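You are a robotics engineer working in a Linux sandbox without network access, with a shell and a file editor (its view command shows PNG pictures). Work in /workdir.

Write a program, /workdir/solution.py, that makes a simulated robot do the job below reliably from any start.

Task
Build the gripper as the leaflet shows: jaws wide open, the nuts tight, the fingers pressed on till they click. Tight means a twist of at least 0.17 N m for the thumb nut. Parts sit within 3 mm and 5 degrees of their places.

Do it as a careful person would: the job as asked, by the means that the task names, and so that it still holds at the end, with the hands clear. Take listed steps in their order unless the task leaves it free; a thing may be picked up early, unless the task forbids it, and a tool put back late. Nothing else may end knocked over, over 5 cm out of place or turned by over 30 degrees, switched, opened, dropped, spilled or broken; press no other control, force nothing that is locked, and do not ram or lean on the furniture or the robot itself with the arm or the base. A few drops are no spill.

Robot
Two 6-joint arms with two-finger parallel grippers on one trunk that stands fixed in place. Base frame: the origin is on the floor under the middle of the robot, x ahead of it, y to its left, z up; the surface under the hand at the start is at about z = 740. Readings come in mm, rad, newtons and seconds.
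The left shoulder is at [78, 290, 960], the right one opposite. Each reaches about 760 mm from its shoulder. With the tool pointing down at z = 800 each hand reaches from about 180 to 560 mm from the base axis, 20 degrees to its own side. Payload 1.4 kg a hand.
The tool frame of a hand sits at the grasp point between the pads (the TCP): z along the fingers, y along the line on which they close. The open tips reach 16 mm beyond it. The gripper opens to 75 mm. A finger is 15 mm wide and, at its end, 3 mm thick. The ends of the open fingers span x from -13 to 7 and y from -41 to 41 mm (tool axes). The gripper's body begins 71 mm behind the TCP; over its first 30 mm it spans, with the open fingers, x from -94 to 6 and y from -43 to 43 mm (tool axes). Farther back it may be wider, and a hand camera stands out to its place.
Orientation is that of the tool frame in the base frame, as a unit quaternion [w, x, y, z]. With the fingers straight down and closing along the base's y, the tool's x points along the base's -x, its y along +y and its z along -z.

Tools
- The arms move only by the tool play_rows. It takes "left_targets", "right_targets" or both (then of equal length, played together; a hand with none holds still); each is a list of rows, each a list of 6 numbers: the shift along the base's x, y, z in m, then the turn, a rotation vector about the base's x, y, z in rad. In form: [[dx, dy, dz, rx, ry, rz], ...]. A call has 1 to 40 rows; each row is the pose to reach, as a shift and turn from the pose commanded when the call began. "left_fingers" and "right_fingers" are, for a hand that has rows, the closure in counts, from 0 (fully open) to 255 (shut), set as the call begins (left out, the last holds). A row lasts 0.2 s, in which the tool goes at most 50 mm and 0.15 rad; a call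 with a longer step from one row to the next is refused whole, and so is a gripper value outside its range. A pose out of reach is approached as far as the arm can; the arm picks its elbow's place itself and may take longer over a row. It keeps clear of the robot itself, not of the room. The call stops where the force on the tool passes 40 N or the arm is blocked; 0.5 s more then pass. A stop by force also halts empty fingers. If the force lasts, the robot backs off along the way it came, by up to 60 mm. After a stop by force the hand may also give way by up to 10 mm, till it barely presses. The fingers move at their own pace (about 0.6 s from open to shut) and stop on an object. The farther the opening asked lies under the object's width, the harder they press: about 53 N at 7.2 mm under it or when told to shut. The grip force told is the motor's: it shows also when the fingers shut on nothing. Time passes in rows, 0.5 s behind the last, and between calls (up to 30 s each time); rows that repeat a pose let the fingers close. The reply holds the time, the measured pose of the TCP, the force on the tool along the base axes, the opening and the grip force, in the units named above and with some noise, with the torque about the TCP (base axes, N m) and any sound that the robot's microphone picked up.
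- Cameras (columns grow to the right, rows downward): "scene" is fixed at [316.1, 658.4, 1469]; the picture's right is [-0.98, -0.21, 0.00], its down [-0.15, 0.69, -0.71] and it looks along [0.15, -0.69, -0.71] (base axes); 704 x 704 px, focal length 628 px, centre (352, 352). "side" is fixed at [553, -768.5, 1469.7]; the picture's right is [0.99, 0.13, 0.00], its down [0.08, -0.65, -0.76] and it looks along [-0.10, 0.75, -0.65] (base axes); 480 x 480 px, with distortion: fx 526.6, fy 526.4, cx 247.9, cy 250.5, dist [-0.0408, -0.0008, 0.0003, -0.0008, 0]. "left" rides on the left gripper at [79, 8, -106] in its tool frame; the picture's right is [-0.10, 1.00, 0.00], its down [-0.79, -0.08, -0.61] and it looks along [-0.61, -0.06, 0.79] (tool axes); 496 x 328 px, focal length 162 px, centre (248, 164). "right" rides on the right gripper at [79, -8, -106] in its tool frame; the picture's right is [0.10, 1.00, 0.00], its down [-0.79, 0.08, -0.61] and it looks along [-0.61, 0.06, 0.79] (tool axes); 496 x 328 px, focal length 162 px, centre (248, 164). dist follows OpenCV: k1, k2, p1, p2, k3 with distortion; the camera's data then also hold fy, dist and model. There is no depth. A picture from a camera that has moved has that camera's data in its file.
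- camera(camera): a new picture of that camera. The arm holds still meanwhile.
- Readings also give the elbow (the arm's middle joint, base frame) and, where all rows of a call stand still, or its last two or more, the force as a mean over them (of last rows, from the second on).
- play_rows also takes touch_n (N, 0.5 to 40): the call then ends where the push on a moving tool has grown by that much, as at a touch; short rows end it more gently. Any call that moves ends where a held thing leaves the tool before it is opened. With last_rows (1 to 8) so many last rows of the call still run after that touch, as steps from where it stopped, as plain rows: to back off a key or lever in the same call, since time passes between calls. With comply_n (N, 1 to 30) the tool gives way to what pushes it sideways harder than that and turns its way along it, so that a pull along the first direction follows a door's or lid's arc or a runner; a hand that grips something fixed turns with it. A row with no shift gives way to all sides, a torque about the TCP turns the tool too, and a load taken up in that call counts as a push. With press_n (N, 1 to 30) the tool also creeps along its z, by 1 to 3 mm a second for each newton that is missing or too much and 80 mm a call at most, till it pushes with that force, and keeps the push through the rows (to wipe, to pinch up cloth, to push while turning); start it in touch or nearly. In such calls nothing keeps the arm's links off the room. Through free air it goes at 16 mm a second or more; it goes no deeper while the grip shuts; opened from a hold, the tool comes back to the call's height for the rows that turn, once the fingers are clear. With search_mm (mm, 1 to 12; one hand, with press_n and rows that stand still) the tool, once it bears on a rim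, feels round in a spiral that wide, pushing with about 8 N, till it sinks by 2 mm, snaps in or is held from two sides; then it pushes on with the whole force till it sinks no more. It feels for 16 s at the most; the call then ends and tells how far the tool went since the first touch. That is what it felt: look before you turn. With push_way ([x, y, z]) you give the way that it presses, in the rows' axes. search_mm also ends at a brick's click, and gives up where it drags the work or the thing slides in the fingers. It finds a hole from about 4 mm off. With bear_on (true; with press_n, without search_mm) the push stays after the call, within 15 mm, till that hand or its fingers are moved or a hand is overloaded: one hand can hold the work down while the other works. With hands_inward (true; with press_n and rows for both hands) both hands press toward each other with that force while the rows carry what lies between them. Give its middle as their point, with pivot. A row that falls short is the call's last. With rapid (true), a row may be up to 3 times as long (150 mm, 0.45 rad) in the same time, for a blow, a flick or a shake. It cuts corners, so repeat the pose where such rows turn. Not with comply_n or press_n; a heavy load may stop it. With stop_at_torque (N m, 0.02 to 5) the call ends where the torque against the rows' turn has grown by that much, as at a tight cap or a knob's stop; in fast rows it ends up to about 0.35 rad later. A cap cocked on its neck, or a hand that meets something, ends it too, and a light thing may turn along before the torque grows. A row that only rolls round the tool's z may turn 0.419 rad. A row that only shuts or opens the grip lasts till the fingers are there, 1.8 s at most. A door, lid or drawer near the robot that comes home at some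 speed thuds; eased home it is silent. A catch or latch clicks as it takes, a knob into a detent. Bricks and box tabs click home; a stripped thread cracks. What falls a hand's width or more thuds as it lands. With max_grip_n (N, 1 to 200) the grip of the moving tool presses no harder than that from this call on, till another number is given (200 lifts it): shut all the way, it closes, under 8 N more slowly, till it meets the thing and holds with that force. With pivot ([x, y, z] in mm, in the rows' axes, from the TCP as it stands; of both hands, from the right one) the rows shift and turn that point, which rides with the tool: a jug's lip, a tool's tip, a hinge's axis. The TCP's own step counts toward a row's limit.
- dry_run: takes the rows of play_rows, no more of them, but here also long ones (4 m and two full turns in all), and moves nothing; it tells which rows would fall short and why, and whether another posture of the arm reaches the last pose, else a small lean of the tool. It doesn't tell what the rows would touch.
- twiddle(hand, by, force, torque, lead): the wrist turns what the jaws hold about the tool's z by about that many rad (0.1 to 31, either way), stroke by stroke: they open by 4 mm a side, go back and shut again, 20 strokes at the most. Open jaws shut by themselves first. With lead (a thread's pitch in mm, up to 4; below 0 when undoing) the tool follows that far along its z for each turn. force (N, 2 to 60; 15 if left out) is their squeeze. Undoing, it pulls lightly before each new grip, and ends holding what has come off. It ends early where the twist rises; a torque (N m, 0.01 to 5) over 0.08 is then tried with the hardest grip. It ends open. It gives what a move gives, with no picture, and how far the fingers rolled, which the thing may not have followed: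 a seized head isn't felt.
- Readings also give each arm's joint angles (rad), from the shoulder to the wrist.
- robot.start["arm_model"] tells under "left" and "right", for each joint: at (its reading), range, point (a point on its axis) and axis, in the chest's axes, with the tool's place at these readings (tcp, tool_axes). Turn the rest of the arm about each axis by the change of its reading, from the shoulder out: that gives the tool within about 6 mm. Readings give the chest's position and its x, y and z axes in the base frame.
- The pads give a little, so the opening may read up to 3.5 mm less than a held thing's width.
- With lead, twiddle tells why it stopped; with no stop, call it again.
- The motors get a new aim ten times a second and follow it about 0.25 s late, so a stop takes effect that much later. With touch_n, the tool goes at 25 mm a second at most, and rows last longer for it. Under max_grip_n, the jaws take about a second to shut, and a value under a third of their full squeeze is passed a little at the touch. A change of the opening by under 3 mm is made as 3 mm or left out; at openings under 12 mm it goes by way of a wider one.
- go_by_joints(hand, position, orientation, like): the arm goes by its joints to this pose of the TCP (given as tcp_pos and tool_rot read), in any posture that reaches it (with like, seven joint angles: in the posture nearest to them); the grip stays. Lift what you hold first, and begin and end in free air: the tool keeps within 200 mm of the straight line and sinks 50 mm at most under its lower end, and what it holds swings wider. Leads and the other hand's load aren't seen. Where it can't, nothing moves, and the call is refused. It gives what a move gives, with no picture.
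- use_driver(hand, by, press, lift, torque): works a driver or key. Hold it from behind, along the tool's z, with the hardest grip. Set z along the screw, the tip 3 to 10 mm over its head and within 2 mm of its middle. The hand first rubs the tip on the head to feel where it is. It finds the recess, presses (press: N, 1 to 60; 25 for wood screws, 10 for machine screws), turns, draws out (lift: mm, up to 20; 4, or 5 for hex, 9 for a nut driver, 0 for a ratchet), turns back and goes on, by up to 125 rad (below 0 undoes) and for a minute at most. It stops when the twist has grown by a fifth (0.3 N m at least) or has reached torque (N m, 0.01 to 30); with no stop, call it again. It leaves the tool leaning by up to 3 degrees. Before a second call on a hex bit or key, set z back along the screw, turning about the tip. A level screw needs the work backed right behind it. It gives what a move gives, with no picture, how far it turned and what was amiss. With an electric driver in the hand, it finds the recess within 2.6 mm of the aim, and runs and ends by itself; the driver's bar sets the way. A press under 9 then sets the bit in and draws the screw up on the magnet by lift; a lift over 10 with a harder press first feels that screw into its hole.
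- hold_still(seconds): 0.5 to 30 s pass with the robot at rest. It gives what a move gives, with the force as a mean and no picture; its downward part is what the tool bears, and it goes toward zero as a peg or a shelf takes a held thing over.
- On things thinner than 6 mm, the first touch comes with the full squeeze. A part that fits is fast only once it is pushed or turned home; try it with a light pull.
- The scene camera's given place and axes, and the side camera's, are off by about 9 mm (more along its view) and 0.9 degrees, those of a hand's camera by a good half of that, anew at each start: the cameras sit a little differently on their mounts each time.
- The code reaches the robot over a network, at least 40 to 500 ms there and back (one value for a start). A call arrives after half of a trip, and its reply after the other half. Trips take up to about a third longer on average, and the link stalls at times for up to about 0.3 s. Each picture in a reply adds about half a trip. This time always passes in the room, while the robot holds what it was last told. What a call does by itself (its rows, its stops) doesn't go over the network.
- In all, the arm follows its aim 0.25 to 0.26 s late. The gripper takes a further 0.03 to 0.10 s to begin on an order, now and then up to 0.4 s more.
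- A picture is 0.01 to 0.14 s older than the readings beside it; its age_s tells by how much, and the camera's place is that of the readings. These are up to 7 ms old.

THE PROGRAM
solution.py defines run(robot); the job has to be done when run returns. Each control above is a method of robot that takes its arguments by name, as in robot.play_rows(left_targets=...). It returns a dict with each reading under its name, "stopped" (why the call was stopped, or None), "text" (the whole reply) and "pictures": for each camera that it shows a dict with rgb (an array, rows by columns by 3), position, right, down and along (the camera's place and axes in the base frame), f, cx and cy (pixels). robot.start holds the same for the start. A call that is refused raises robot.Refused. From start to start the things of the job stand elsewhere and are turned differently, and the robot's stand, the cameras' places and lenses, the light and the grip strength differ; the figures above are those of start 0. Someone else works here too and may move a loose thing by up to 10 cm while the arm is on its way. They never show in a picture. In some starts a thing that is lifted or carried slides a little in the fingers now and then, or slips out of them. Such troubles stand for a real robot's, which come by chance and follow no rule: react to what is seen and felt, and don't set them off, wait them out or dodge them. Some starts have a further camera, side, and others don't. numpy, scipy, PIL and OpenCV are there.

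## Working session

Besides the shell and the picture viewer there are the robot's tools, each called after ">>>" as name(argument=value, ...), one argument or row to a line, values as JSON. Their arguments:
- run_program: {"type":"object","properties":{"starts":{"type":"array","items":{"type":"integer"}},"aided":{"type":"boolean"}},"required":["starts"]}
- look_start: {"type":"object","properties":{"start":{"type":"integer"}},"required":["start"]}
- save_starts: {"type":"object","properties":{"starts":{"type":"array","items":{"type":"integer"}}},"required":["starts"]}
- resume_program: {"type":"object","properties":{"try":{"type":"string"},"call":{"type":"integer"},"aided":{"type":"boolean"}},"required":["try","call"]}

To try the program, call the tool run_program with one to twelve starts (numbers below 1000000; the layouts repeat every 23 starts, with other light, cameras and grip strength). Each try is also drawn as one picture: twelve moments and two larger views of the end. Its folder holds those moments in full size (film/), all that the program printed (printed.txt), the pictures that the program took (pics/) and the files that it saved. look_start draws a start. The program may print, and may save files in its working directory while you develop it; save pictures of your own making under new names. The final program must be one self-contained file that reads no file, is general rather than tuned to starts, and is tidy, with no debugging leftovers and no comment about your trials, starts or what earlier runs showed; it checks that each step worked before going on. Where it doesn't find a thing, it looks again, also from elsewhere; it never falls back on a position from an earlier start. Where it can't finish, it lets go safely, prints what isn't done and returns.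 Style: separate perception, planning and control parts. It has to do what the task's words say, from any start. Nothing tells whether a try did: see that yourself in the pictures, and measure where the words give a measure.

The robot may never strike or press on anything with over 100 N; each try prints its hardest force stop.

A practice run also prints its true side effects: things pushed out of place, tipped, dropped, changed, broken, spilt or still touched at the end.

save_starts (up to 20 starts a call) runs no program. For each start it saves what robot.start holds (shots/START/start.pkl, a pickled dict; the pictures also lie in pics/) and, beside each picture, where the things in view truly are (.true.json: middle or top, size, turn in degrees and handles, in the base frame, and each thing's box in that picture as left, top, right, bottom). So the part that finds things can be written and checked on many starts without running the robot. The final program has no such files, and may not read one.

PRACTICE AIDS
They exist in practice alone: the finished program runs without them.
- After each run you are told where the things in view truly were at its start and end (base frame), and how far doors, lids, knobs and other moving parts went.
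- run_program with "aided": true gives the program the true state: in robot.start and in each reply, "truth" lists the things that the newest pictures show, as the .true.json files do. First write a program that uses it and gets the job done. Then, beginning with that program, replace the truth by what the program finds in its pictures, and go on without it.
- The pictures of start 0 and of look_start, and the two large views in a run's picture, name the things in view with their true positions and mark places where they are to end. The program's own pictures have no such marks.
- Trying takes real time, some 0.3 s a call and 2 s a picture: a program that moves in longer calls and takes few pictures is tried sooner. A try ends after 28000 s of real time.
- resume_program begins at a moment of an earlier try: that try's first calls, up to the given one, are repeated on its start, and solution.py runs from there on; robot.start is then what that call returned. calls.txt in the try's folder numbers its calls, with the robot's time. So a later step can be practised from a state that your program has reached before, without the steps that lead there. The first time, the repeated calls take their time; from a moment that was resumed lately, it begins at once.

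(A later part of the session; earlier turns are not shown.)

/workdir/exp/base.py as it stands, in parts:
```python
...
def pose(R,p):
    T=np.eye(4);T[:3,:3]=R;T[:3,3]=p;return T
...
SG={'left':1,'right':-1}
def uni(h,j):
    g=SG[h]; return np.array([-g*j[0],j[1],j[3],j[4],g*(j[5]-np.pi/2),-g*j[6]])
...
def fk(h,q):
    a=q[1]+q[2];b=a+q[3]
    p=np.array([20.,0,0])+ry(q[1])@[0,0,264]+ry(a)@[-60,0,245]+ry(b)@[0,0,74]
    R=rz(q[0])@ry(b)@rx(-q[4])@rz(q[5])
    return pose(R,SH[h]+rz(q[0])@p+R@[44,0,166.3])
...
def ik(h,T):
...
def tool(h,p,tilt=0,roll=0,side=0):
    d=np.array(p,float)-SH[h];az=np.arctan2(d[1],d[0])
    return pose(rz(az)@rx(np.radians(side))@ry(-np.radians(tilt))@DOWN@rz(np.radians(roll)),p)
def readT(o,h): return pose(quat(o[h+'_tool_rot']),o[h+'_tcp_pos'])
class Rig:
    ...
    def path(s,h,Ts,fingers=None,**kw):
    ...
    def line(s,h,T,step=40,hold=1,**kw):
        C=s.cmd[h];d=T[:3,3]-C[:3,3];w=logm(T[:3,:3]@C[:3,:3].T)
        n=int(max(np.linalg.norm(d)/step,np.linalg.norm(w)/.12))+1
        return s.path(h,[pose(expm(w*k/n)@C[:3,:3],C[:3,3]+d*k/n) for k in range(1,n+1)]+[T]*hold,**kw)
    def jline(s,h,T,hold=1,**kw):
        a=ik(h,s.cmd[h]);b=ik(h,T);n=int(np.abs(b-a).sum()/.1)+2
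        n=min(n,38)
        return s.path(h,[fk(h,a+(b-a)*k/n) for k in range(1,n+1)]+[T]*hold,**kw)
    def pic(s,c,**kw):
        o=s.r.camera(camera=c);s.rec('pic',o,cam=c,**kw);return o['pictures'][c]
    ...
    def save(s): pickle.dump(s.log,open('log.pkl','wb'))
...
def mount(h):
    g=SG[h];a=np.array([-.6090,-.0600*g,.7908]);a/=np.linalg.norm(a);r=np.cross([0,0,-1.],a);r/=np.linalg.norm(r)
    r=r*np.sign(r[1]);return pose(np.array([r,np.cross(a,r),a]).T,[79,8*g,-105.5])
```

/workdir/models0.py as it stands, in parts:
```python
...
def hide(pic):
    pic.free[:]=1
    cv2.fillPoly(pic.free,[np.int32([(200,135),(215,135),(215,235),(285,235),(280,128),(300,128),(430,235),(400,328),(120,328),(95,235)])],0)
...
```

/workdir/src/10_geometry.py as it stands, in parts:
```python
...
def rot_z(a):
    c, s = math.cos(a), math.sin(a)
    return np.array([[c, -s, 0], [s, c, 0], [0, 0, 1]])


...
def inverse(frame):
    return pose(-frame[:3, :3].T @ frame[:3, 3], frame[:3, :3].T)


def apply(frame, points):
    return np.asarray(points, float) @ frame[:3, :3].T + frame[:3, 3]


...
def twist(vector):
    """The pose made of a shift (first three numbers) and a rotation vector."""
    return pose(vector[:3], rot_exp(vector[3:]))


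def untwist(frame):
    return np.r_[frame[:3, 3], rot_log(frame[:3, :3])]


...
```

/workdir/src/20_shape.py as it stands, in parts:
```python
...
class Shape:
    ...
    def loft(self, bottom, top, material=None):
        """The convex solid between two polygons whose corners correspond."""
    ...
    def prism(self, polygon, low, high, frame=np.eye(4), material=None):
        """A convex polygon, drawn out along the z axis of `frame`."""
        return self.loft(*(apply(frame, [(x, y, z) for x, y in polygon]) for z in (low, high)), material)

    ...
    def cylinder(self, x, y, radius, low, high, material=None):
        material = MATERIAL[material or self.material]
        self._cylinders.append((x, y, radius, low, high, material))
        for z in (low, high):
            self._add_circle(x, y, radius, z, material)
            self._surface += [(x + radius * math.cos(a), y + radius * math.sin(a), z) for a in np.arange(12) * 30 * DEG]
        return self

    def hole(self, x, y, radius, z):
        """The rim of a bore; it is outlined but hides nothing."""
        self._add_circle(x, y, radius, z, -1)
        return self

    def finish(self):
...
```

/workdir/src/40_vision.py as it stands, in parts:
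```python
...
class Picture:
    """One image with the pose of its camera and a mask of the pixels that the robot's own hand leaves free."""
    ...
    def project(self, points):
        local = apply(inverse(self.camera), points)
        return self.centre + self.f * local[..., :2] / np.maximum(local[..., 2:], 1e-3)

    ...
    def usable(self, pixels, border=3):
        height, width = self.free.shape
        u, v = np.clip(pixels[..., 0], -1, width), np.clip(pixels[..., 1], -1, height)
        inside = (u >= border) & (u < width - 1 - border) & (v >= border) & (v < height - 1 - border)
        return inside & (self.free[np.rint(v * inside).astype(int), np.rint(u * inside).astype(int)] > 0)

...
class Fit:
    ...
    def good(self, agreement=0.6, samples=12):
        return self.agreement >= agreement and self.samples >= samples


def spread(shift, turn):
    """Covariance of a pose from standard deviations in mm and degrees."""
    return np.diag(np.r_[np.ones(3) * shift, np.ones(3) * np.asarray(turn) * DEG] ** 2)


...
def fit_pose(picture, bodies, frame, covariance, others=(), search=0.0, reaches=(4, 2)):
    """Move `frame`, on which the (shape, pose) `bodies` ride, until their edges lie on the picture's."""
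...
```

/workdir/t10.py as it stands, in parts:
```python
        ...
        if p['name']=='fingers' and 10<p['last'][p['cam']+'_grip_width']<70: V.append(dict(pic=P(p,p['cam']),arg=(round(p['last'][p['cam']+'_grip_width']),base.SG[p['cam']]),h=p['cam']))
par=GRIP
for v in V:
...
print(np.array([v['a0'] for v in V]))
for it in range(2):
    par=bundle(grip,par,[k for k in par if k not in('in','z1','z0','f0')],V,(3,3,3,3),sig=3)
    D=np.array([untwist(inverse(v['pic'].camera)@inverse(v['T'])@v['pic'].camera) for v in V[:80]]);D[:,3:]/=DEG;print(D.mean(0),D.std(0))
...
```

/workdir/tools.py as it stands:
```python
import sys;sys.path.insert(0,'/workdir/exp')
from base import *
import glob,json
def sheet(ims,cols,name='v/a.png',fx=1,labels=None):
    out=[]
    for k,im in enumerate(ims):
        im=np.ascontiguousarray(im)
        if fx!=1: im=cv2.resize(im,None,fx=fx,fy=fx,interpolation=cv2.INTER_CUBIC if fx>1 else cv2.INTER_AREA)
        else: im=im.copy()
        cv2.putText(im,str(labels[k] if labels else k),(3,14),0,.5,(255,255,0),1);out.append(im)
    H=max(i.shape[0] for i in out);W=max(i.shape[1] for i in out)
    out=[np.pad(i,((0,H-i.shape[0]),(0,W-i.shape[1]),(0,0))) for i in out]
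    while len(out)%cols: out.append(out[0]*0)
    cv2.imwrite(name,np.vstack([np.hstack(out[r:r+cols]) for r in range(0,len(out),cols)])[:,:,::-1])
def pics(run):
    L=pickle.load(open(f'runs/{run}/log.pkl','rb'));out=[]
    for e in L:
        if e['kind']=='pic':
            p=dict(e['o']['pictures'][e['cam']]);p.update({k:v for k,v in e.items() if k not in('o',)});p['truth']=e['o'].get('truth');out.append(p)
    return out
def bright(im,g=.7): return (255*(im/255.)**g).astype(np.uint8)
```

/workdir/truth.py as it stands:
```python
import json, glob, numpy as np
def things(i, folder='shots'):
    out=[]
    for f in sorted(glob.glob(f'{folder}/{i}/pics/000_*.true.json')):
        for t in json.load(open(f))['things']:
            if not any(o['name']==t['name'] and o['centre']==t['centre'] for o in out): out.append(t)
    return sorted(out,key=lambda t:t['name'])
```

View /workdir/v/a.png

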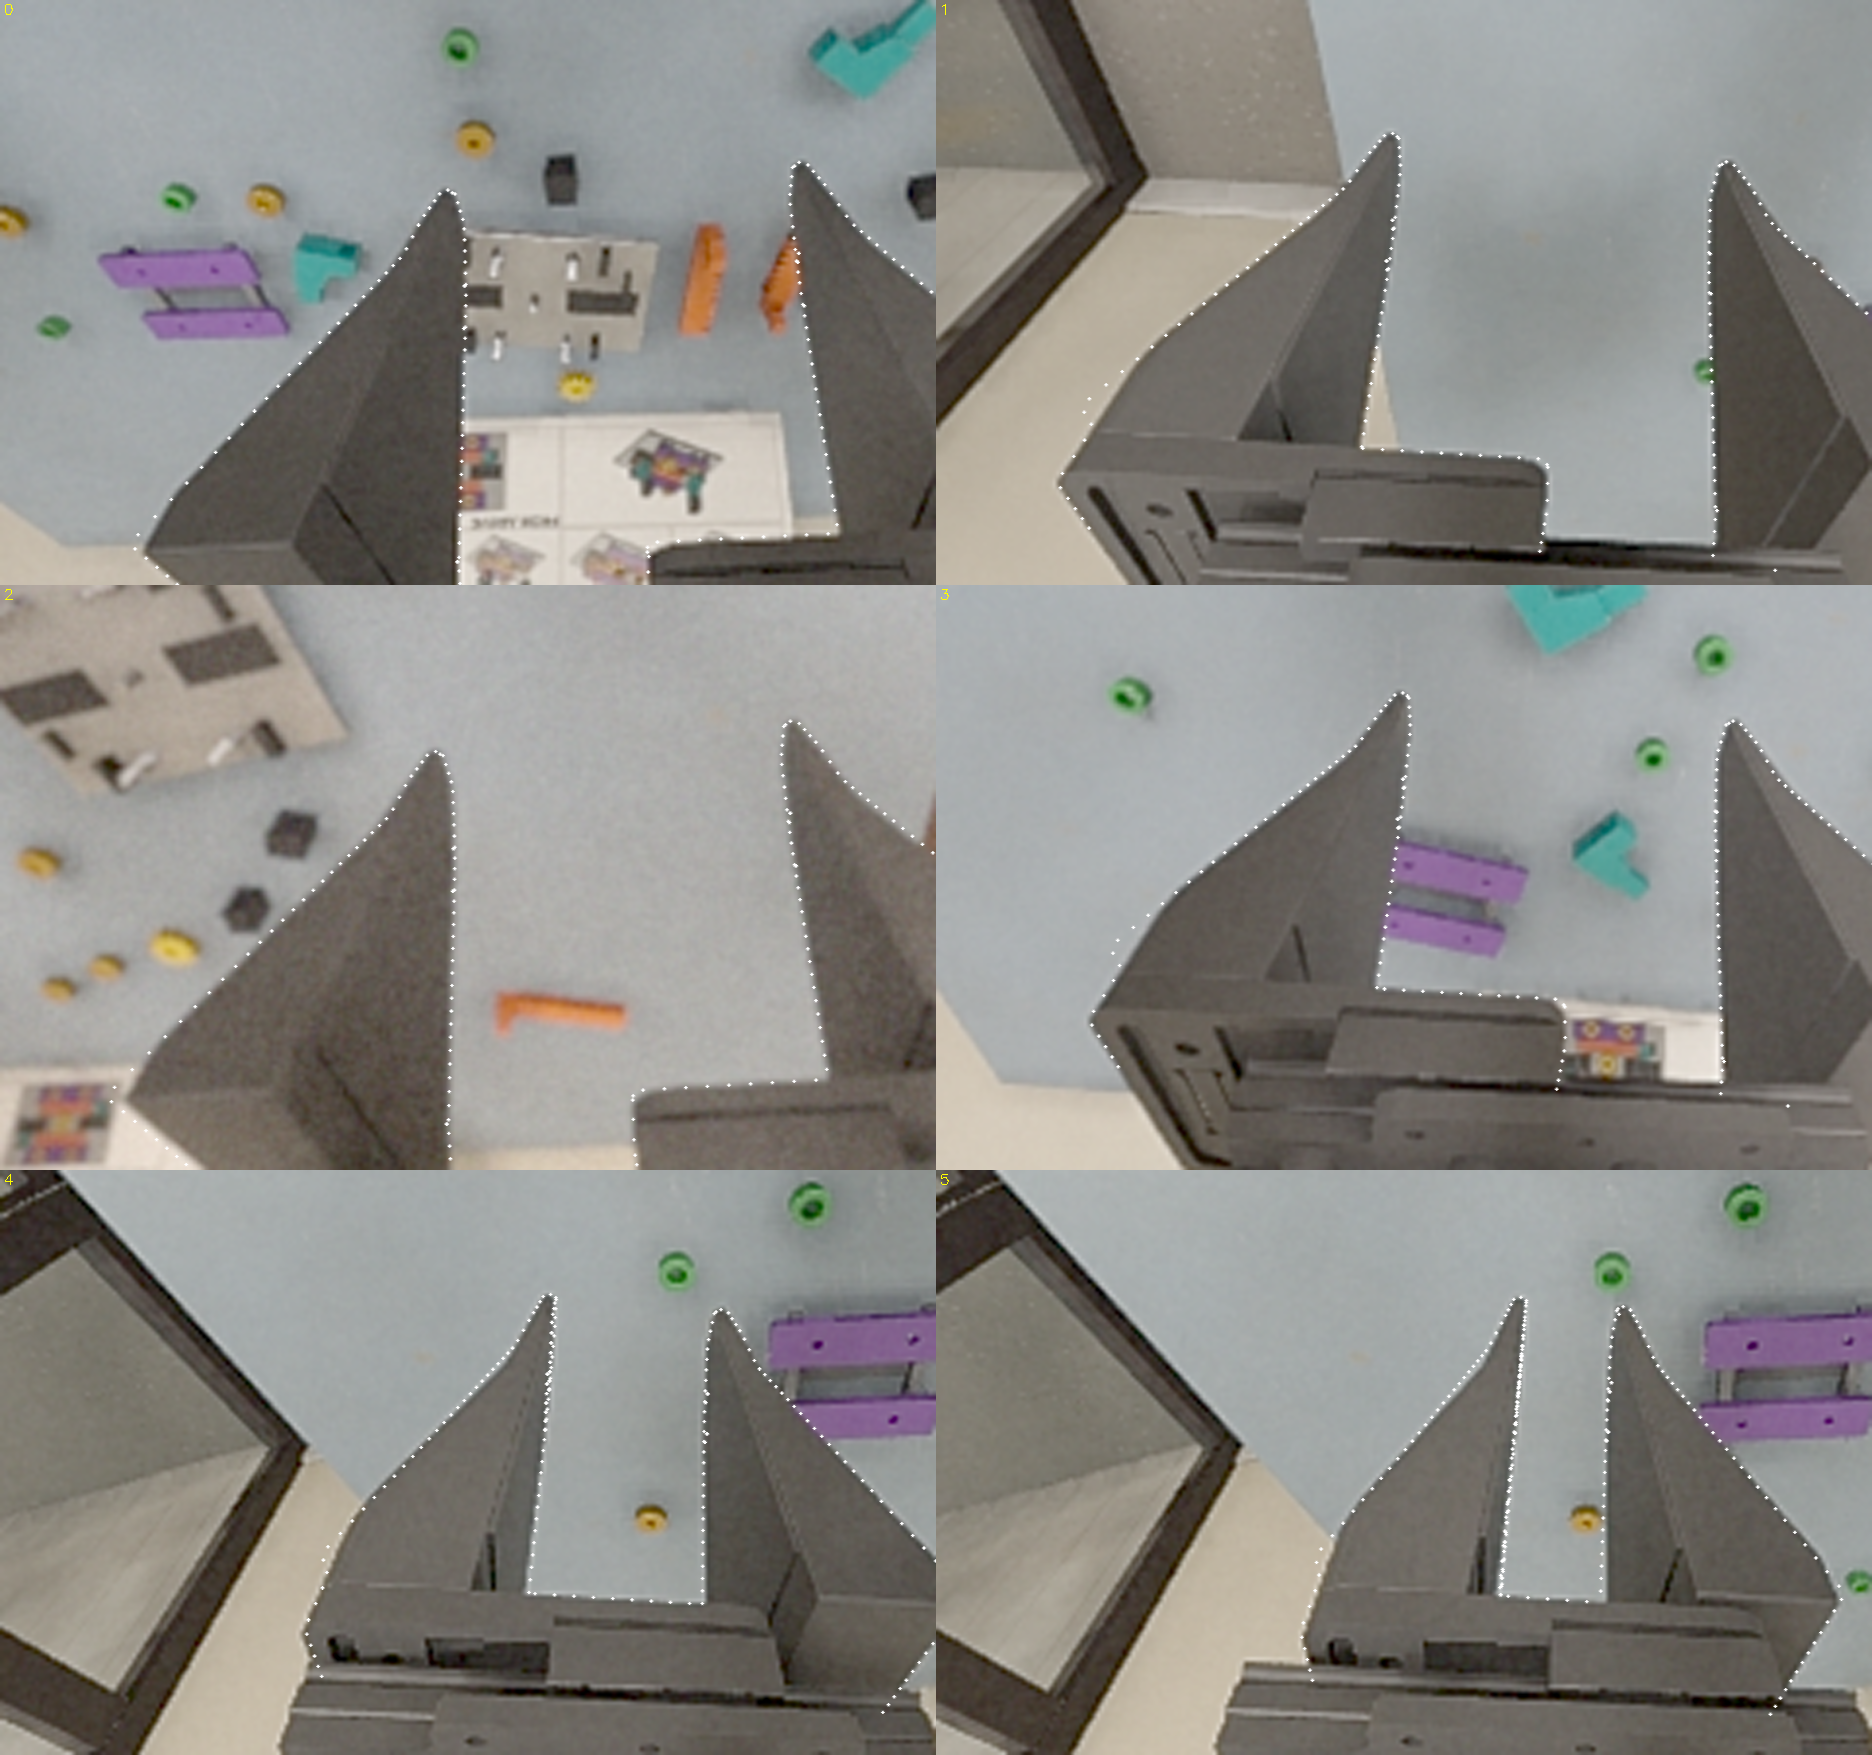

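```bash
cd /workdir; sed -i "s/par=GRIP$/par=dict(GRIP,f0=6,f1=6,f2=6,f3=6,f4=6,barx=6,z0=15.6,b4=-60)/; s/not in('in','z1','z0','f0')/not in('in','z1','z0','f0','f1','f2','f3','f4','barx','b4','z2')/; s/for it in range(2)/for it in range(1,2)/" t10.py; python3 t10.py | sed -n 4,9p; python3 t4.py rack
```

```text
3 agree 0.83 med 0.200; 3 agree 0.84 med 0.194; 3 agree 0.85 med 0.187; 3 agree 0.85 med 0.187; 
{'in': 0.0, 'z0': 15.6, 'f0': 6.0, 'b0': -3.53, 't0': 2.7, 'z1': 4.0, 'f1': 6.0, 'b1': -14.84, 't1': 5.01, 'z2': -8.8, 'f2': 6.0, 'b2': -23.02, 't2': 6.85, 'z3': -49.37, 'f3': 6.0, 'b3': -50.65, 't3': 23.65, 'z4': -62.44, 'f4': 6.0, 'b4': -60.0, 't4': 23.81, 'bar': -34.8, 'barx': 6.0, 'barz': -63.11, 'bart': 6.54}
sd {'b0': 0.18, 't0': 0.06, 'b1': 0.12, 't1': 0.04, 'b2': 0.1, 't2': 0.04, 'z3': 0.11, 'b3': 0.15, 't3': 0.06, 'z4': 0.05, 't4': 0.05, 'bar': 0.04, 'barz': 0.05, 'bart': 0.03}
[ 0.532 -0.005 -0.371 -0.099 -0.012  0.03 ] [3.049 3.12  6.099 0.264 0.373 0.27 ]
[ 0.198  0.568 -0.291]
[0.854 0.852 0.729 0.878 0.789 0.841 0.866 0.92  0.873 0.861 0.806 0.899 0.757 0.824 0.849 0.881 0.918 0.87  0.809 0.821 0.886 0.846 0.831 0.863 0.781 0.848 0.898 0.829 0.816 0.886 0.839 0.91  0.902
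toothed rack 19 [0, 0, 0, 0, 0, 0, 0, 0, 0, 0, 0, 0, 0, 0, 0, 0, 0, 0, 0]

{'L': 56.0, 'yb': -12.0, 'yr': 6.23, 'h': 11.73, 'bx': -37.98, 'by': 3.95, 'px0': -54.89, 'px1': -37.34, 'py0': -5.04, 'py1': 4.45, 'ph': 19.6, 'tx': -46.11, 'ty': -0.25, 'tw': 5.6, 'tv': 4.71, 'th': 34.42, 'x0': -34.21, 'pitch': 7.85, 'wb': 3.29, 'wt': 0.69, 'yt': 11.57}
sd {'yr': 0.05, 'h': 0.03, 'bx': 0.39, 'by': 0.77, 'px0': 0.08, 'px1': 0.08, 'py0': 0.11, 'py1': 0.08, 'ph': 0.09, 'tx': 0.06, 'ty': 0.08, 'tw': 0.03, 'tv': 0.04, 'th': 0.07, 'x0': 0.06, 'pitch': 0.01, 'wb': 0.03, 'wt': 0.02, 'yt': 0.04}
[0.901 0.874 0.964 0.838 0.797 0.9   0.529 0.956 0.944 0.822 0.807 0.637 0.625 0.699 0.526 0.732 0.966 0.963 0.949]
```

View /workdir/v/a.png

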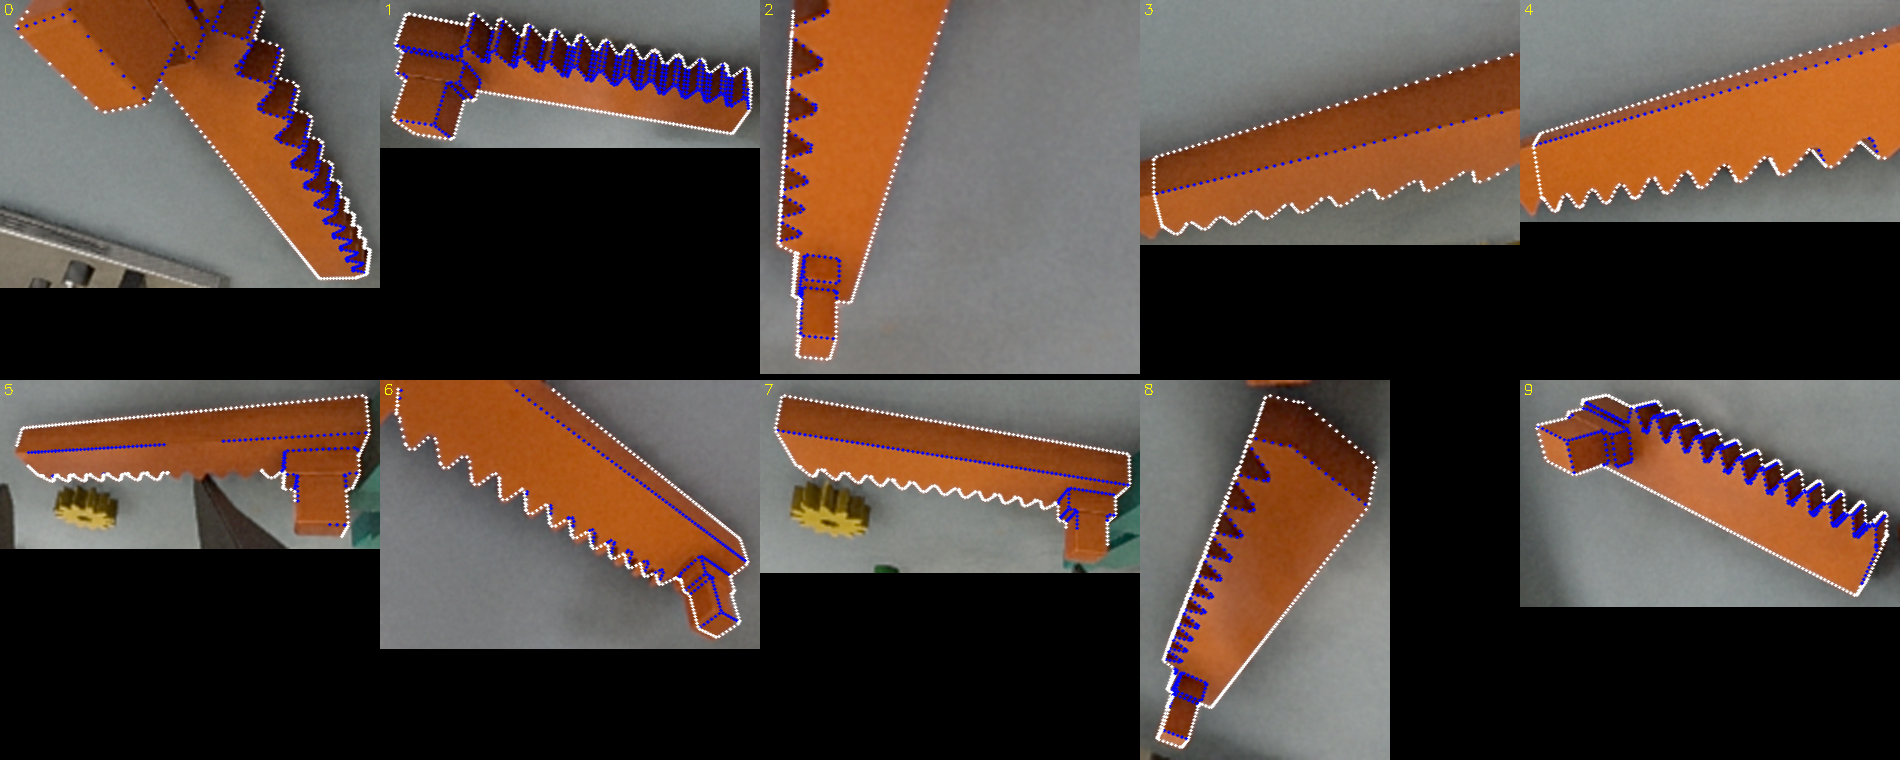

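```bash
cd /workdir; cat > src/30_parts.py <<'E'
# ======================================================================================
# The kit and the hand. A part's frame lies in the middle of its underside as assembled.
# ======================================================================================

DECK = 12.0
STUDS = [(-27.0, -46.5), (27.0, -46.5), (27.0, 46.5), (-27.0, 46.5)]
HALF_TURN = pose(rotation=rot_z(math.pi))
TOOTH_PITCH = 2.5 * math.pi


def make_palm():
    shape = Shape("dark", 2.0).box(-87.6, 87.6, -61.7, 61.7, 0, DECK, material="plate")
    shape.cylinder(0, 0, 4, DECK, DECK + 13.5, "steel")
    for frame in (np.eye(4), HALF_TURN):
        shape.box(24.2, 79.8, -11.9, 11.9, DECK, DECK + 3.8, frame=frame)
        shape.box(66.0, 71.7, 16.25, 35.65, DECK, DECK + 7, frame=frame)
        shape.box(46.15, 53.85, 38.3, 59.8, DECK, DECK + 11.85, frame=frame)
        shape.box(-53.85, -46.15, 38.3, 59.8, DECK, DECK + 11.85, frame=frame)
    for x, y in STUDS:
        shape.cylinder(x, y, 5, DECK, DECK + 11.8, "steel").cylinder(x, y, 3, DECK + 11.8, 39.5, "steel")
    return shape.finish()


def make_pinion():
    shape = Shape("yellow").cylinder(0, 0, 12.0, 0.15, 11.85).hole(0, 0, 4.0, 11.85)
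    tooth = [(11.7, -2.05), (15, -1.8), (17.4, -0.5), (17.4, 0.5), (15, 1.8), (11.7, 2.05)]
    for i in range(12):
        shape.prism(tooth, 0.15, 11.85, pose(rotation=rot_z(i * 30 * DEG)))
    return shape.finish()


def make_rack():
    shape = Shape("orange", 2.0).box(-56, 56, -11.8, 6.45, 0.15, 11.85)
    shape.box(-54.9, -37.3, -4.8, 4.65, 11.85, 19.75).box(-51.7, -40.5, -4.8, 4.65, 19.75, 34.6)
    for x in -34.2 + TOOTH_PITCH * np.arange(12):
        shape.prism([(x - 3.3, 6.45), (x + 3.3, 6.45), (x + 0.7, 11.8), (x - 0.7, 11.8)], 0.15, 11.85)
    return shape.finish()


def make_finger():
    shape = Shape("teal").box(-9.9, 9.9, -21, -4.1, 0, 19).box(-5.3, 5.3, 4.05, 19.85, 38.2, 61)
    upright = pose(rotation=np.array([[0, 0, 1], [1, 0, 0], [0, 1, 0]]))
    return shape.prism([(-4.1, 0), (21, 0), (21, 38.2), (2.9, 38.2), (-4.1, 19)], -9.9, 9.9, upright).finish()


def make_jaw(side):
    """One finger of the robot's hand; its gripping face is the plane y = 0."""
    shape = Shape("gripper", 2.5)
    levels = [(15.6, -3.5, 2.7), (4, -14.8, 5), (-8.8, -23, 6.85), (-49.4, -50.7, 23.65), (-62.4, -60, 23.8)]
    rings = [[(6, 0, z), (6, side * thick, z), (back, side * thick, z), (back, 0, z)] for z, back, thick in levels]
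    for lower, upper in zip(rings, rings[1:]):
        shape.loft(lower, upper)
    return shape.finish()


PALM = make_palm()
SHAPES = {
    "wheel": Shape("green", 1.2).cylinder(0, 0, 10, 0.6, 11.3).hole(0, 0, 5.2, 11.3).finish(),
    "pinion": make_pinion(),
    "rack": make_rack(),
    "keeper": Shape("purple", 2.0).box(-54, 54, -15.5, 15.5, 0, 6).hole(27, 0, 3.1, 6).hole(-27, 0, 3.1, 6).finish(),
    "nut": Shape("yellow", 1.2).cylinder(0, 0, 12, 4.5, 13.9).cylinder(0, 0, 6.8, 0, 4.5).hole(0, 0, 3.1, 13.9).finish(),
    "finger": make_finger(),
    "pad": Shape("dark").box(-10, 10, -12, 12, 0, 27.5).finish(),
}
JAWS = {side: make_jaw(side) for side in (1, -1)}
SLIDES = {side: Shape("gripper", 2.5).box(-30, 6, *sorted((23.8 * side, -34.8 * side)), -69.7, -63.1).finish() for side in (1, -1)}
HAND_BODY = Shape("plate").box(-94, -2, -60, 60, -125, -72).finish()


def hand_bodies(side, opening, tool=np.eye(4)):
    """The parts of a hand that its own camera sees; `side` is 1 for the left hand and -1 for the right."""
    jaws = [(JAWS[s], tool @ pose((0, s * opening / 2, 0))) for s in (1, -1)]
    return jaws + [(SLIDES[side], tool @ pose((0, side * opening / 2, 0))), (HAND_BODY, tool)]


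E
cat > t11.py <<'E'
from dev import *
import base
from models0 import hide
def mount_fit(p,h,w):
    C=base.mount(h);pic=Picture(p,C)
    A=np.eye(6);A[:3,3:]=np.cross(np.eye(3),C[:3,3]);A[:3,:3]=C[:3,:3];cov=A@spread((3,3,6),.35)@A.T
    B=hand_bodies(base.SG[h],w)
    f=fit_pose(pic,B,np.eye(4),cov,reaches=(3,))
    fs=[fit_pose(pic,B,pose(C[:3,2]*d),cov,search=16,reaches=(8,5,3)) for d in(-12,-6,0,6,12)]
    f=max(fs,key=lambda f:f.agreement);f=fit_pose(pic,B,f.pose,cov,reaches=(3,3))
    return inverse(f.pose)@C,f.agreement
out={}
for r in ('005_start12','005_start5'):
    Q=pics(r)
    for h in('left','right'):
        Ms=[mount_fit(p,h,p['last'][h+'_grip_width']) for p in Q if p['cam']==h and p['name']=='fingers' and p['last'][h+'_grip_width']>10]
        for M,a in Ms: print(r,h,untwist(inverse(base.mount(h))@M)*[1,1,1,57,57,57],round(a,2), apply(inverse(M),(0,0,12)))
        M=Ms[0][0];D=[]
        for p in Q:
            if p['cam']!=h: continue
            T=base.readT(p['last'],h);pic=Picture(p,T@M);hide(pic)
            for t in p['truth']:
                if t['name']=='gripper palm':
                    P=pose(t['centre'][:2]+[740],rot_z(t['yaw']*DEG))
                    if norm(P[:3,3]-pic.camera[:3,3])>330 or not pic.usable(pic.project(P[:3,3]),0): continue
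                    fs=[fit_pose(pic,[(PALM,np.eye(4))],P@pose((0,0,dz),rot_z(a*DEG)),spread(15,3),search=25,reaches=(8,6,4,3,2)) for dz in(-10,0,10) for a in(-3,0,3)]
                    f=max(fs,key=lambda f:f.agreement)
                    if f.good(.75,100):
                        true=P@inverse(f.pose)@T
                        q=base.uni(h,p['last'][h+'_joint angles']);qt=base.ik(h,true)
                        D.append(dict(q=q,rel=inverse(f.pose)@pic.camera,cov=f.covariance,P=P,qc=base.ik(h,p['cmd'][h]),name=p['name'],M=M))
                        print('  ',p['name'][:8],round(f.agreement,2),q.round(2),'dq',((qt-q)*1000).round(0),'dp',(true-T)[:3,3].round(1),'fr',((D[-1]['qc']-q)*1000).round(0))
        out[r,h]=D
pickle.dump(out,open('v/cal.pkl','wb'))
E
time python3 t11.py
```

```text
005_start12 left [ 1.285  2.692 10.764 -0.265 -0.419  0.281] 0.87 [ -0.599 -12.408 130.708]
005_start12 left [ 0.414  3.013 10.871 -0.016 -0.061  0.004] 0.78 [ -0.49  -12.163 130.647]
005_start12 left [ 1.386  3.015 10.816  0.042 -0.488  0.357] 0.78 [ -0.559 -12.024 130.723]
   gripper  1.0 [-0.26  0.61  1.77  0.71 -0.08 -1.45] dq [ 22. -28.  45. -51. -36. -35.] dp [3.1 2.1 3.2] fr [ -3.  24. -21.  -4. -16.  -9.]
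   gripper  0.99 [-0.34  1.09  0.9   1.25 -0.13 -0.66] dq [ 16. -38.  75. -65. -26. -46.] dp [2.5 0.2 0. ] fr [ -2.  27. -18.   7. -14.  10.]
   gripper  0.94 [-0.62  0.95  1.19  0.91  0.14 -0.06] dq [  8. -31.  68. -61. -25. -50.] dp [-3.  -1.4 -3.1] fr [ -3. -36.  20. -10.  13.   8.]
   gripper  0.97 [-0.75  0.88  1.34  0.9   0.1   0.66] dq [  0. -21.  57. -56. -12. -59.] dp [-5.2  0.1 -4.9] fr [ -6. -24.   2.  -3. -10.   8.]
   gripper  0.96 [-0.86  0.68  1.73  0.75  0.15  1.42] dq [  1. -26.  57. -60. -24. -57.] dp [-6.5  2.2 -4.2] fr [ -9. -24.   6.  -5.  13.   7.]
   gripper  0.99 [-0.76  0.45  2.11  0.09  0.11  0.71] dq [ -2. -24.  44. -46. -23. -46.] dp [-6.9 -1.4 -0.7] fr [  5. -22.   5.  -4. -10. -11.]
   gripper  0.98 [-0.57  0.48  1.97  0.15  0.02 -0.  ] dq [  5. -28.  44. -40. -28. -43.] dp [-4.9 -2.   2.3] fr [  3.  20. -14.  13. -11.  -8.]
   gripper  0.98 [-0.38  0.48  2.06  0.11 -0.07 -0.7 ] dq [ 15. -25.  37. -41. -42. -36.] dp [-2.1 -1.2  4.7] fr [  8. -27.  14. -11. -19.  -9.]
   gripper  0.97 [-0.68  0.95  1.03  1.2   0.42 -0.68] dq [  5. -45.  87. -71. -26. -57.] dp [-3.4 -2.6 -4.4] fr [ -4.  29. -26.  16.  17.   7.]
   gripper  0.99 [-0.43  0.96  1.06  1.19 -0.42  0.65] dq [  8. -47.  88. -72. -26. -41.] dp [-3.9 -0.7  0.5] fr [  3.  -3.   0.   1. -12.  11.]
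   finger p 0.96 [-0.24  0.53  2.03 -0.    0.   -0.02] dq [ 18. -28.  40. -42. -38. -40.] dp [-2.   0.1  4.8] fr [ -5. -25.   8. -12.  10.   7.]
   finger p 0.96 [-0.68  0.79  1.57  0.79  0.45  0.8 ] dq [  6. -31.  64. -69. -23. -51.] dp [-5.5  1.1 -5.3] fr [ -8.  22. -15.  15.  18. -11.]
   finger p 0.98 [-0.24  1.02  1.    1.1   0.01 -0.  ] dq [ 14. -45.  90. -79. -38. -45.] dp [-0.8 -1.2 -2.3] fr [  3.  26. -22.  17. -14.  -7.]
005_start12 right [-4.698  0.562  0.491 -0.286  0.291  0.019] 0.82 [  4.19  -10.383 141.002]
005_start12 right [-3.518  1.009  0.487  0.028 -0.215  0.322] 0.88 [  4.209 -10.075 141.024]
005_start12 right [-2.907  1.019  0.786  0.064 -0.434  0.473] 0.77 [  4.11  -10.002 140.719]
   gripper  0.99 [ 1.1   0.98  1.14  0.95 -0.18 -1.5 ] dq [  2.  14. -13.  15. -22. -41.] dp [ 2.6 -1.3 -1.9] fr [  9.  17. -15.  -8. -16.  -3.]
   gripper  0.94 [ 0.67  1.18  0.67  1.28 -0.04  1.56] dq [  6.  23. -39.  29. -20. -40.] dp [-1.5 -2.2 -2. ] fr [-2. 19.  1. -0. 12. 12.]
   gripper  0.98 [0.7  0.84 1.45 0.37 0.06 0.76] dq [ -1.  16. -20.  29. -19. -42.] dp [ 1.2 -5.8 -5.7] fr [  6. -32.  11. -14.   9.  -8.]
   gripper  0.96 [0.85 0.87 1.28 0.44 0.   0.02] dq [ -3.  15. -17.  25. -10. -46.] dp [ 2.7 -5.  -3.7] fr [  2.  26. -17.  16. -10. -13.]
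   gripper  0.95 [ 0.99  0.81  1.49  0.35 -0.06 -0.73] dq [ -1.  15. -11.  19. -18. -43.] dp [ 2.8 -4.3 -4.1] fr [  6. -33.  19. -19. -15. -13.]
005_start5 left [-0.849 -1.874 -1.337 -0.09  -0.461  0.043] 0.88 [  1.783  -7.464 142.836]
005_start5 left [-2.252 -1.538 -1.276  0.157  0.076 -0.292] 0.85 [  1.884  -7.17  142.82 ]
005_start5 left [-1.962 -1.93  -1.157  0.018 -0.    -0.123] 0.85 [  1.762  -7.132 142.68 ]
   gripper  1.0 [-0.62  0.94  1.17  0.97 -0.09 -1.51] dq [  5.  38. -58.  68.  42.  12.] dp [ 1.9 10.1 -5.5] fr [ -2.  26. -28.  -2.  -8. -10.]
   gripper  0.97 [-1.11  0.96  1.14  1.01  0.15  1.48] dq [14. 11.  7. 19. 38. 20.] dp [ 7.  13.6 -4.8] fr [-3. 16.  5.  1. 15. 12.]
   gripper  0.96 [-1.01  0.73  1.64  0.33  0.1   0.75] dq [ 7. 22. -4. 31. 33. 27.] dp [ 3.4 13.7 -9.3] fr [ -1. -27.   5. -56. -20. -15.]
   gripper  0.99 [-0.87  0.78  1.44  0.37  0.01  0.  ] dq [  5.  29. -31.  54.  28.  22.] dp [ 2.1 10.5 -8.8] fr [  3.  24. -21.  17.  -7. -11.]
   gripper  0.99 [-0.71  0.76  1.58  0.31 -0.06 -0.74] dq [  4.  29. -35.  58.  29.  24.] dp [ 0.5  9.2 -9.9] fr [  5. -32.  11. -10. -13. -10.]
   toothed  0.9 [-0.46  0.5   2.14  0.05 -0.6   0.65] dq [ 11.  25. -37.  69.  26.  24.] dp [ 1.7  8.8 -6.6] fr [-180. -153.  157. -159.  615. -666.]
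   toothed  0.93 [-0.62  0.82  1.5   1.19 -0.54  1.89] dq [  9.  35. -53.  62.  45.  13.] dp [ 5.3  9.7 -1.4] fr [ -51. -415.  615. -772.  124. -799.]
   toothed  0.95 [-1.02  0.95  1.32  1.27  0.12  1.23] dq [14. 19. -7. 17. 50. 10.] dp [ 9.2  9.9 -0.8] fr [-131. -292.  522. -563.  343. -515.]
   toothed  0.96 [-0.5   0.95  1.25  1.06 -0.49  0.66] dq [  1.  40. -69.  73.  43.  15.] dp [ 2.5  7.7 -1.4] fr [-134. -164.  203. -160.  489. -670.]
   toothed  0.93 [-0.48  0.38  2.38 -0.24  0.04 -0.4 ] dq [ 12.  30. -32.  49.  17.  20.] dp [ 1.6  8.5 -7.4] fr [-111.   61. -327.  685.  380. -709.]
   toothed  0.97 [-0.04  0.65  2.12  0.04 -0.85 -0.41] dq [ -9.  24. -52.  76.  28.  10.] dp [ 1.9 -0.1 -4.1] fr [ -79.   31. -311.  667.  383. -328.]
005_start5 right [-3.417  3.289 -6.191  0.429 -0.142  0.245] 0.86 [  3.951 -11.305 147.792]
005_start5 right [-4.472  3.318 -6.174  0.47   0.245 -0.047] 0.8 [  4.063 -11.209 147.811]
005_start5 right [-2.182  3.252 -5.469  0.479 -0.61   0.194] 0.78 [  3.931 -11.14  147.055]
   gripper  0.97 [ 0.96  0.58  1.86  0.64 -0.2  -1.38] dq [ 23. -26.  39. -55. -33.  58.] dp [-2.8  3.   3.2] fr [ -2.   5.  20. -14.  -3. -32.]
   gripper  0.98 [ 0.87  0.78  1.48  0.79 -0.2  -0.63] dq [ 24. -27.  45. -56. -33.  54.] dp [-4.3  5.4  1.7] fr [-11.  -0.  12. -16.  13.  -4.]
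   gripper  0.98 [ 0.67  0.9   1.22  0.93 -0.13  0.05] dq [ 19. -42.  75. -76. -29.  47.] dp [-2.5  4.8  0.7] fr [ -6.   3.  13. -19.   8.  -2.]
   gripper  0.97 [0.44 0.81 1.46 0.78 0.03 0.7 ] dq [ 15. -35.  59. -63. -30.  46.] dp [-0.8  3.3 -0. ] fr [ -6. -42.  28. -24.   6.   7.]
   gripper  0.9 [ 0.38  0.67  1.69  0.77 -0.01  1.52] dq [ 17. -28.  40. -41. -22.  47.] dp [-0.4  3.6  0.7] fr [ -7. -20.   0.  28. -19.  -2.]
   gripper  0.96 [0.41 0.46 2.1  0.13 0.09 0.73] dq [ 15. -33.  41. -42. -38.  47.] dp [-0.8  1.2  4.1] fr [  6. -39.  18. -49.   6. -15.]
   gripper  0.99 [0.61 0.47 1.99 0.16 0.01 0.03] dq [ 16. -31.  41. -46. -39.  51.] dp [-2.2  2.   4.9] fr [  7.   6.  -0.  -7. -17. -19.]
   gripper  0.98 [ 0.81  0.44  2.12  0.1  -0.1  -0.67] dq [ 21. -25.  34. -43. -40.  56.] dp [-3.3  2.1  4.6] fr [ -2. -39.  29. -24.  -6. -26.]
   gripper  0.97 [ 0.49  0.91  1.12  1.17  0.41 -0.66] dq [ 16. -47.  81. -84. -33.  51.] dp [-1.4  2.7 -1.1] fr [-10.   5.  11. -13.  19.   1.]
   gripper  0.96 [ 0.74  0.93  1.08  1.19 -0.41  0.68] dq [ 16. -32.  55. -56. -29.  61.] dp [ 0.   5.4 -0.6] fr [  7.   7.   5.  -7. -26.  -0.]
real	0m19.382s
user	0m20.045s
sys	0m0.964s
```

```bash
cd /workdir; cat > t12.py <<'E'
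from dev import *
import base
from scipy.optimize import least_squares
out=pickle.load(open('v/cal.pkl','rb'))
def grav(q):
    a=q[1]+q[2];b=a+q[3]
    t4=np.sin(b)*1.2;t3=np.sin(a-.24)*4.5+t4;t2=np.sin(q[1])*7+t3
    return np.array([0,t2,t3,t4,0,0])
for key,D in out.items():
    h=key[1];print(key,len(D))
    for name,sj,se,sg,sb in [('joint',50,0,0,0),('tool',0,1,0,0),('both',10,1,0,0),('both+grav',10,1,2,0),('both+back',10,1,0,5),('all',10,1,2,5)]:
        def res(x,show=False):
            r=[]
            for d in D:
                q=d['q']+x[:6]*sj/1000+x[15:21]*sg/1000*grav(d['q'])+x[21:27]*sb/1000*np.sign(d['qc']-d['q'])
                T=base.fk(h,q)@twist(x[6:12]*se*np.r_[5,5,5,.05,.05,.05])
                P=d['P']@pose((x[12],x[13],x[27]*1.),rot_z(x[14]*.01))
                e=untwist(inverse(T)@P@d['rel']@inverse(d['M']))
                r.append(e*[1,1,1,1/DEG,1/DEG,1/DEG])
            r=np.array(r)
            if show: return r
            return np.r_[(r/[.6,.6,.6,.25,.25,.25]).ravel(),x]
        a=least_squares(res,np.zeros(28));x=a.x
        print('  %-10s'%name,'rms',np.sqrt((res(x,1)**2).mean(0)).round(2),'dq',(x[:6]*sj).round(0),'E',(x[6:12]*se*np.r_[5,5,5,2.9,2.9,2.9]).round(1),'g',(x[16:19]*sg).round(1) if sg else '','b',(x[21:27]*sb).round(1) if sb else '','z',x[27].round(1))
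E
python3 t12.py
```

```text
('005_start12', 'left') 13
  joint      rms [1.05 0.95 1.1  0.3  0.34 0.32] dq [  9.  -2.  13. -40. -29. -54.] E [ 0. -0.  0. -0.  0.  0.] g  b  z -1.4
  tool       rms [1.35 1.21 2.72 1.17 1.12 0.58] dq [0. 0. 0. 0. 0. 0.] E [-2.4 -3.6 -1.   1.1 -1.1 -3.6] g  b  z 1.7
  both       rms [0.94 0.86 1.06 0.28 0.29 0.3 ] dq [ 10.  -4.  11. -39. -29.  -2.] E [-0.4 -3.1  0.  -0.   0.2 -2.7] g  b  z -0.1
  both+grav  rms [0.82 0.79 0.99 0.27 0.32 0.31] dq [ 10. -19.   2. -38. -29.  -2.] E [-0.8 -3.2  0.1 -0.   0.2 -2.6] g [0.9 4.1 0.6] b  z 1.0
  both+back  rms [0.86 0.39 0.85 0.28 0.3  0.23] dq [  9.  -1.  10. -40. -29.  -2.] E [-0.3 -2.8 -1.1 -0.1  0.2 -2.7] g  b [-2.5 -1.3 -0.4  1.1 -0.8 -0.9] z -0.2
  all        rms [0.75 0.33 0.78 0.28 0.32 0.23] dq [ 10. -17.   2. -39. -29.  -2.] E [-0.6 -3.  -1.  -0.1  0.2 -2.7] g [ 1.   3.5 -0.2] b [-2.4 -1.8 -0.8  0.2 -0.8 -0.9] z 1.1
('005_start12', 'right') 5
  joint      rms [1.13 0.89 0.73 0.27 0.21 0.11] dq [  0.   3.   6.  10. -18. -42.] E [-0. -0. -0.  0. -0.  0.] g  b  z 0.2
  tool       rms [0.96 1.06 0.92 0.77 0.92 0.2 ] dq [0. 0. 0. 0. 0. 0.] E [ 1.6 -1.7  0.4  0.2  0.7 -3.6] g  b  z 2.7
  both       rms [0.92 0.61 0.83 0.24 0.18 0.1 ] dq [  0.  13.  -3.   8. -18.  -2.] E [ 0.5 -2.  -2.8 -0.   0.2 -2.1] g  b  z 0.4
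  both+grav  rms [0.96 0.57 0.65 0.22 0.18 0.1 ] dq [  1.  20.  -1.   8. -18.  -2.] E [ 0.5 -2.1 -2.1  0.   0.2 -2.1] g [-0.9 -0.2  1. ] b  z 0.4
  both+back  rms [0.27 0.42 0.46 0.13 0.16 0.07] dq [  2.  12.  -2.   6. -17.  -2.] E [ 0.2 -1.7 -2.3  0.   0.3 -2.3] g  b [-3.4 -1.9 -1.2  0.4 -3.4  1.2] z 0.1
  all        rms [0.27 0.42 0.48 0.13 0.16 0.07] dq [  2.   9.  -3.   6. -17.  -2.] E [ 0.2 -1.7 -2.5  0.   0.3 -2.3] g [ 0.5 -0.   0.7] b [-3.4 -2.2 -1.5  0.  -3.4  1.1] z 0.0
('005_start5', 'left') 11
  joint      rms [1.08 1.8  1.41 0.42 0.36 0.44] dq [ 8.  7. 15. 23. 32. -5.] E [-0. -0. -0.  0. -0.  0.] g  b  z -1.3
  tool       rms [2.32 2.37 2.58 1.92 1.54 0.87] dq [0. 0. 0. 0. 0. 0.] E [ 3.7 -0.3  3.  -0.6  2.   0.1] g  b  z 2.1
  both       rms [1.03 1.71 1.19 0.25 0.46 0.44] dq [ 9.  9. 12. 23. 27. -0.] E [ 0.4 -0.6 -0.8 -0.5  0.2 -0.1] g  b  z -0.9
  both+grav  rms [0.87 1.2  1.31 0.18 0.36 0.42] dq [ 9.  5. -2. 20. 29. -0.] E [ 0.2 -0.7  0.  -0.3  0.2 -0.1] g [-0.1  4.5  6. ] b  z -0.9
  both+back  rms [0.84 1.73 1.23 0.25 0.41 0.39] dq [ 8.  9. 12. 24. 28. -0.] E [ 0.5 -0.5 -0.7 -0.5  0.3 -0.4] g  b [-1.7 -0.5  0.3  1.  -3.4 -3.5] z -0.8
  all        rms [0.74 1.22 1.32 0.18 0.32 0.37] dq [ 8.  4. -1. 21. 30. -0.] E [ 0.1 -0.7  0.1 -0.3  0.3 -0.2] g [-0.1  4.6  5.3] b [-1.8 -0.8 -0.3  0.6 -2.1 -2.8] z -0.8
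('005_start5', 'right') 10
  joint      rms [1.04 0.86 0.5  0.29 0.21 0.25] dq [ 17. -16.  28. -52. -29.  38.] E [-0. -0. -0. -0. -0. -0.] g  b  z -1.3
  tool       rms [1.05 1.05 2.01 1.55 1.2  0.61] dq [0. 0. 0. 0. 0. 0.] E [-1.3  1.  -3.4  1.2 -1.6  2.1] g  b  z 1.4
  both       rms [0.9  0.76 0.55 0.18 0.25 0.25] dq [ 15. -10.  19. -46. -25.   2.] E [ 0.2  1.1 -1.2  0.4 -0.   2.4] g  b  z -0.3
  both+grav  rms [0.88 0.75 0.37 0.21 0.28 0.26] dq [ 15. -18.  14. -46. -25.   2.] E [ 0.   1.1 -1.3  0.4 -0.1  2.4] g [0.6 2.  0.4] b  z 0.2
  both+back  rms [0.48 0.64 0.42 0.17 0.24 0.19] dq [ 13.  -9.  17. -44. -25.   2.] E [ 0.9  1.5 -2.1  0.3  0.   2.2] g  b [-2.7  0.4  0.9  3.   0.4 -1.3] z 0.2
  all        rms [0.49 0.61 0.33 0.18 0.26 0.19] dq [ 13. -14.  11. -44. -25.   2.] E [ 0.7  1.5 -2.1  0.3 -0.   2.2] g [0.3 2.2 0.8] b [-2.7  0.1  0.9  3.2  0.2 -1.4] z 0.5
```

```bash
cd /workdir
cat > exp/e3.py <<'E'
def run(robot):
    g=Rig(robot);rng=np.random.default_rng(1);h='left'
    B=np.array([6,25,13,13,11,12])/1000
    for pi,T in enumerate([tool(h,[420,150,900],0,0),tool(h,[560,200,900],25,40)]):
        g.jline(h,T,hold=2);q0=ik(h,T)
        for rep in range(8):
            for name in ('d1','d2','d3','d4','r4','r8'):
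                q=q0+rng.uniform(-.008,.008,6)
                alt=lambda a:[q+B*x*(-1)**i for i,x in enumerate(a)]
                if name=='d1': L=alt(np.linspace(2.2,.4,10))+[q]
                if name=='d2': L=alt([1.5]*4+[1.3,1.1,.9,.5])+[q]
                if name=='d3': L=[x for x in alt(np.linspace(1.8,.5,8)) for _ in(0,1)]+[q]
                if name=='d4': L=alt(np.linspace(3,.6,16))+[q]
                if name=='r4': L=[q+B+.025]*2+[q+(B+.025)*(1-s)-B*s for s in(.33,.66,.9,1,1)]
                if name=='r8': L=[q+B+.025]*2+[q+(B+.025)*(1-s)-B*s for s in np.linspace(.3,1,8)]
                g.path(h,[fk(h,x) for x in L]);g.log[-1].update(name=name,q=q,pi=pi)
                g.path(h,[g.cmd[h]]);g.log[-1].update(name=name+'+',q=q,pi=pi)
    for tilt,roll in ((0,0),(10,0),(0,80)):
        P=np.array([330,480,800.])
        g.line(h,tool(h,P+[0,0,100],tilt,roll),fingers=255)
        g.line(h,tool(h,P,tilt,roll))
        for z in list(range(780,700,-5))+list(range(710,790,10)):
            P[2]=z;g.line(h,tool(h,P,tilt,roll),hold=2);g.log[-1].update(name='press',tilt=tilt,roll=roll)
            if g.o['stopped']: break
        g.cmd[h]=readT(g.o,h) if g.o['stopped'] else g.cmd[h]
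    g.save()
E
cat exp/base.py exp/e3.py > solution.py; python3 -c "
from truth import *
for i in (1,2,3,4,6,7): print(i,min(np.hypot(t['centre'][0]-330,t['centre'][1]-480) for t in things(i)))"
```

```text
1 267.08238429368566
2 224.84883811129646
3 71.84010022264724
4 111.87939935484101
6 230.2628932329306
7 305.4766766874355
```

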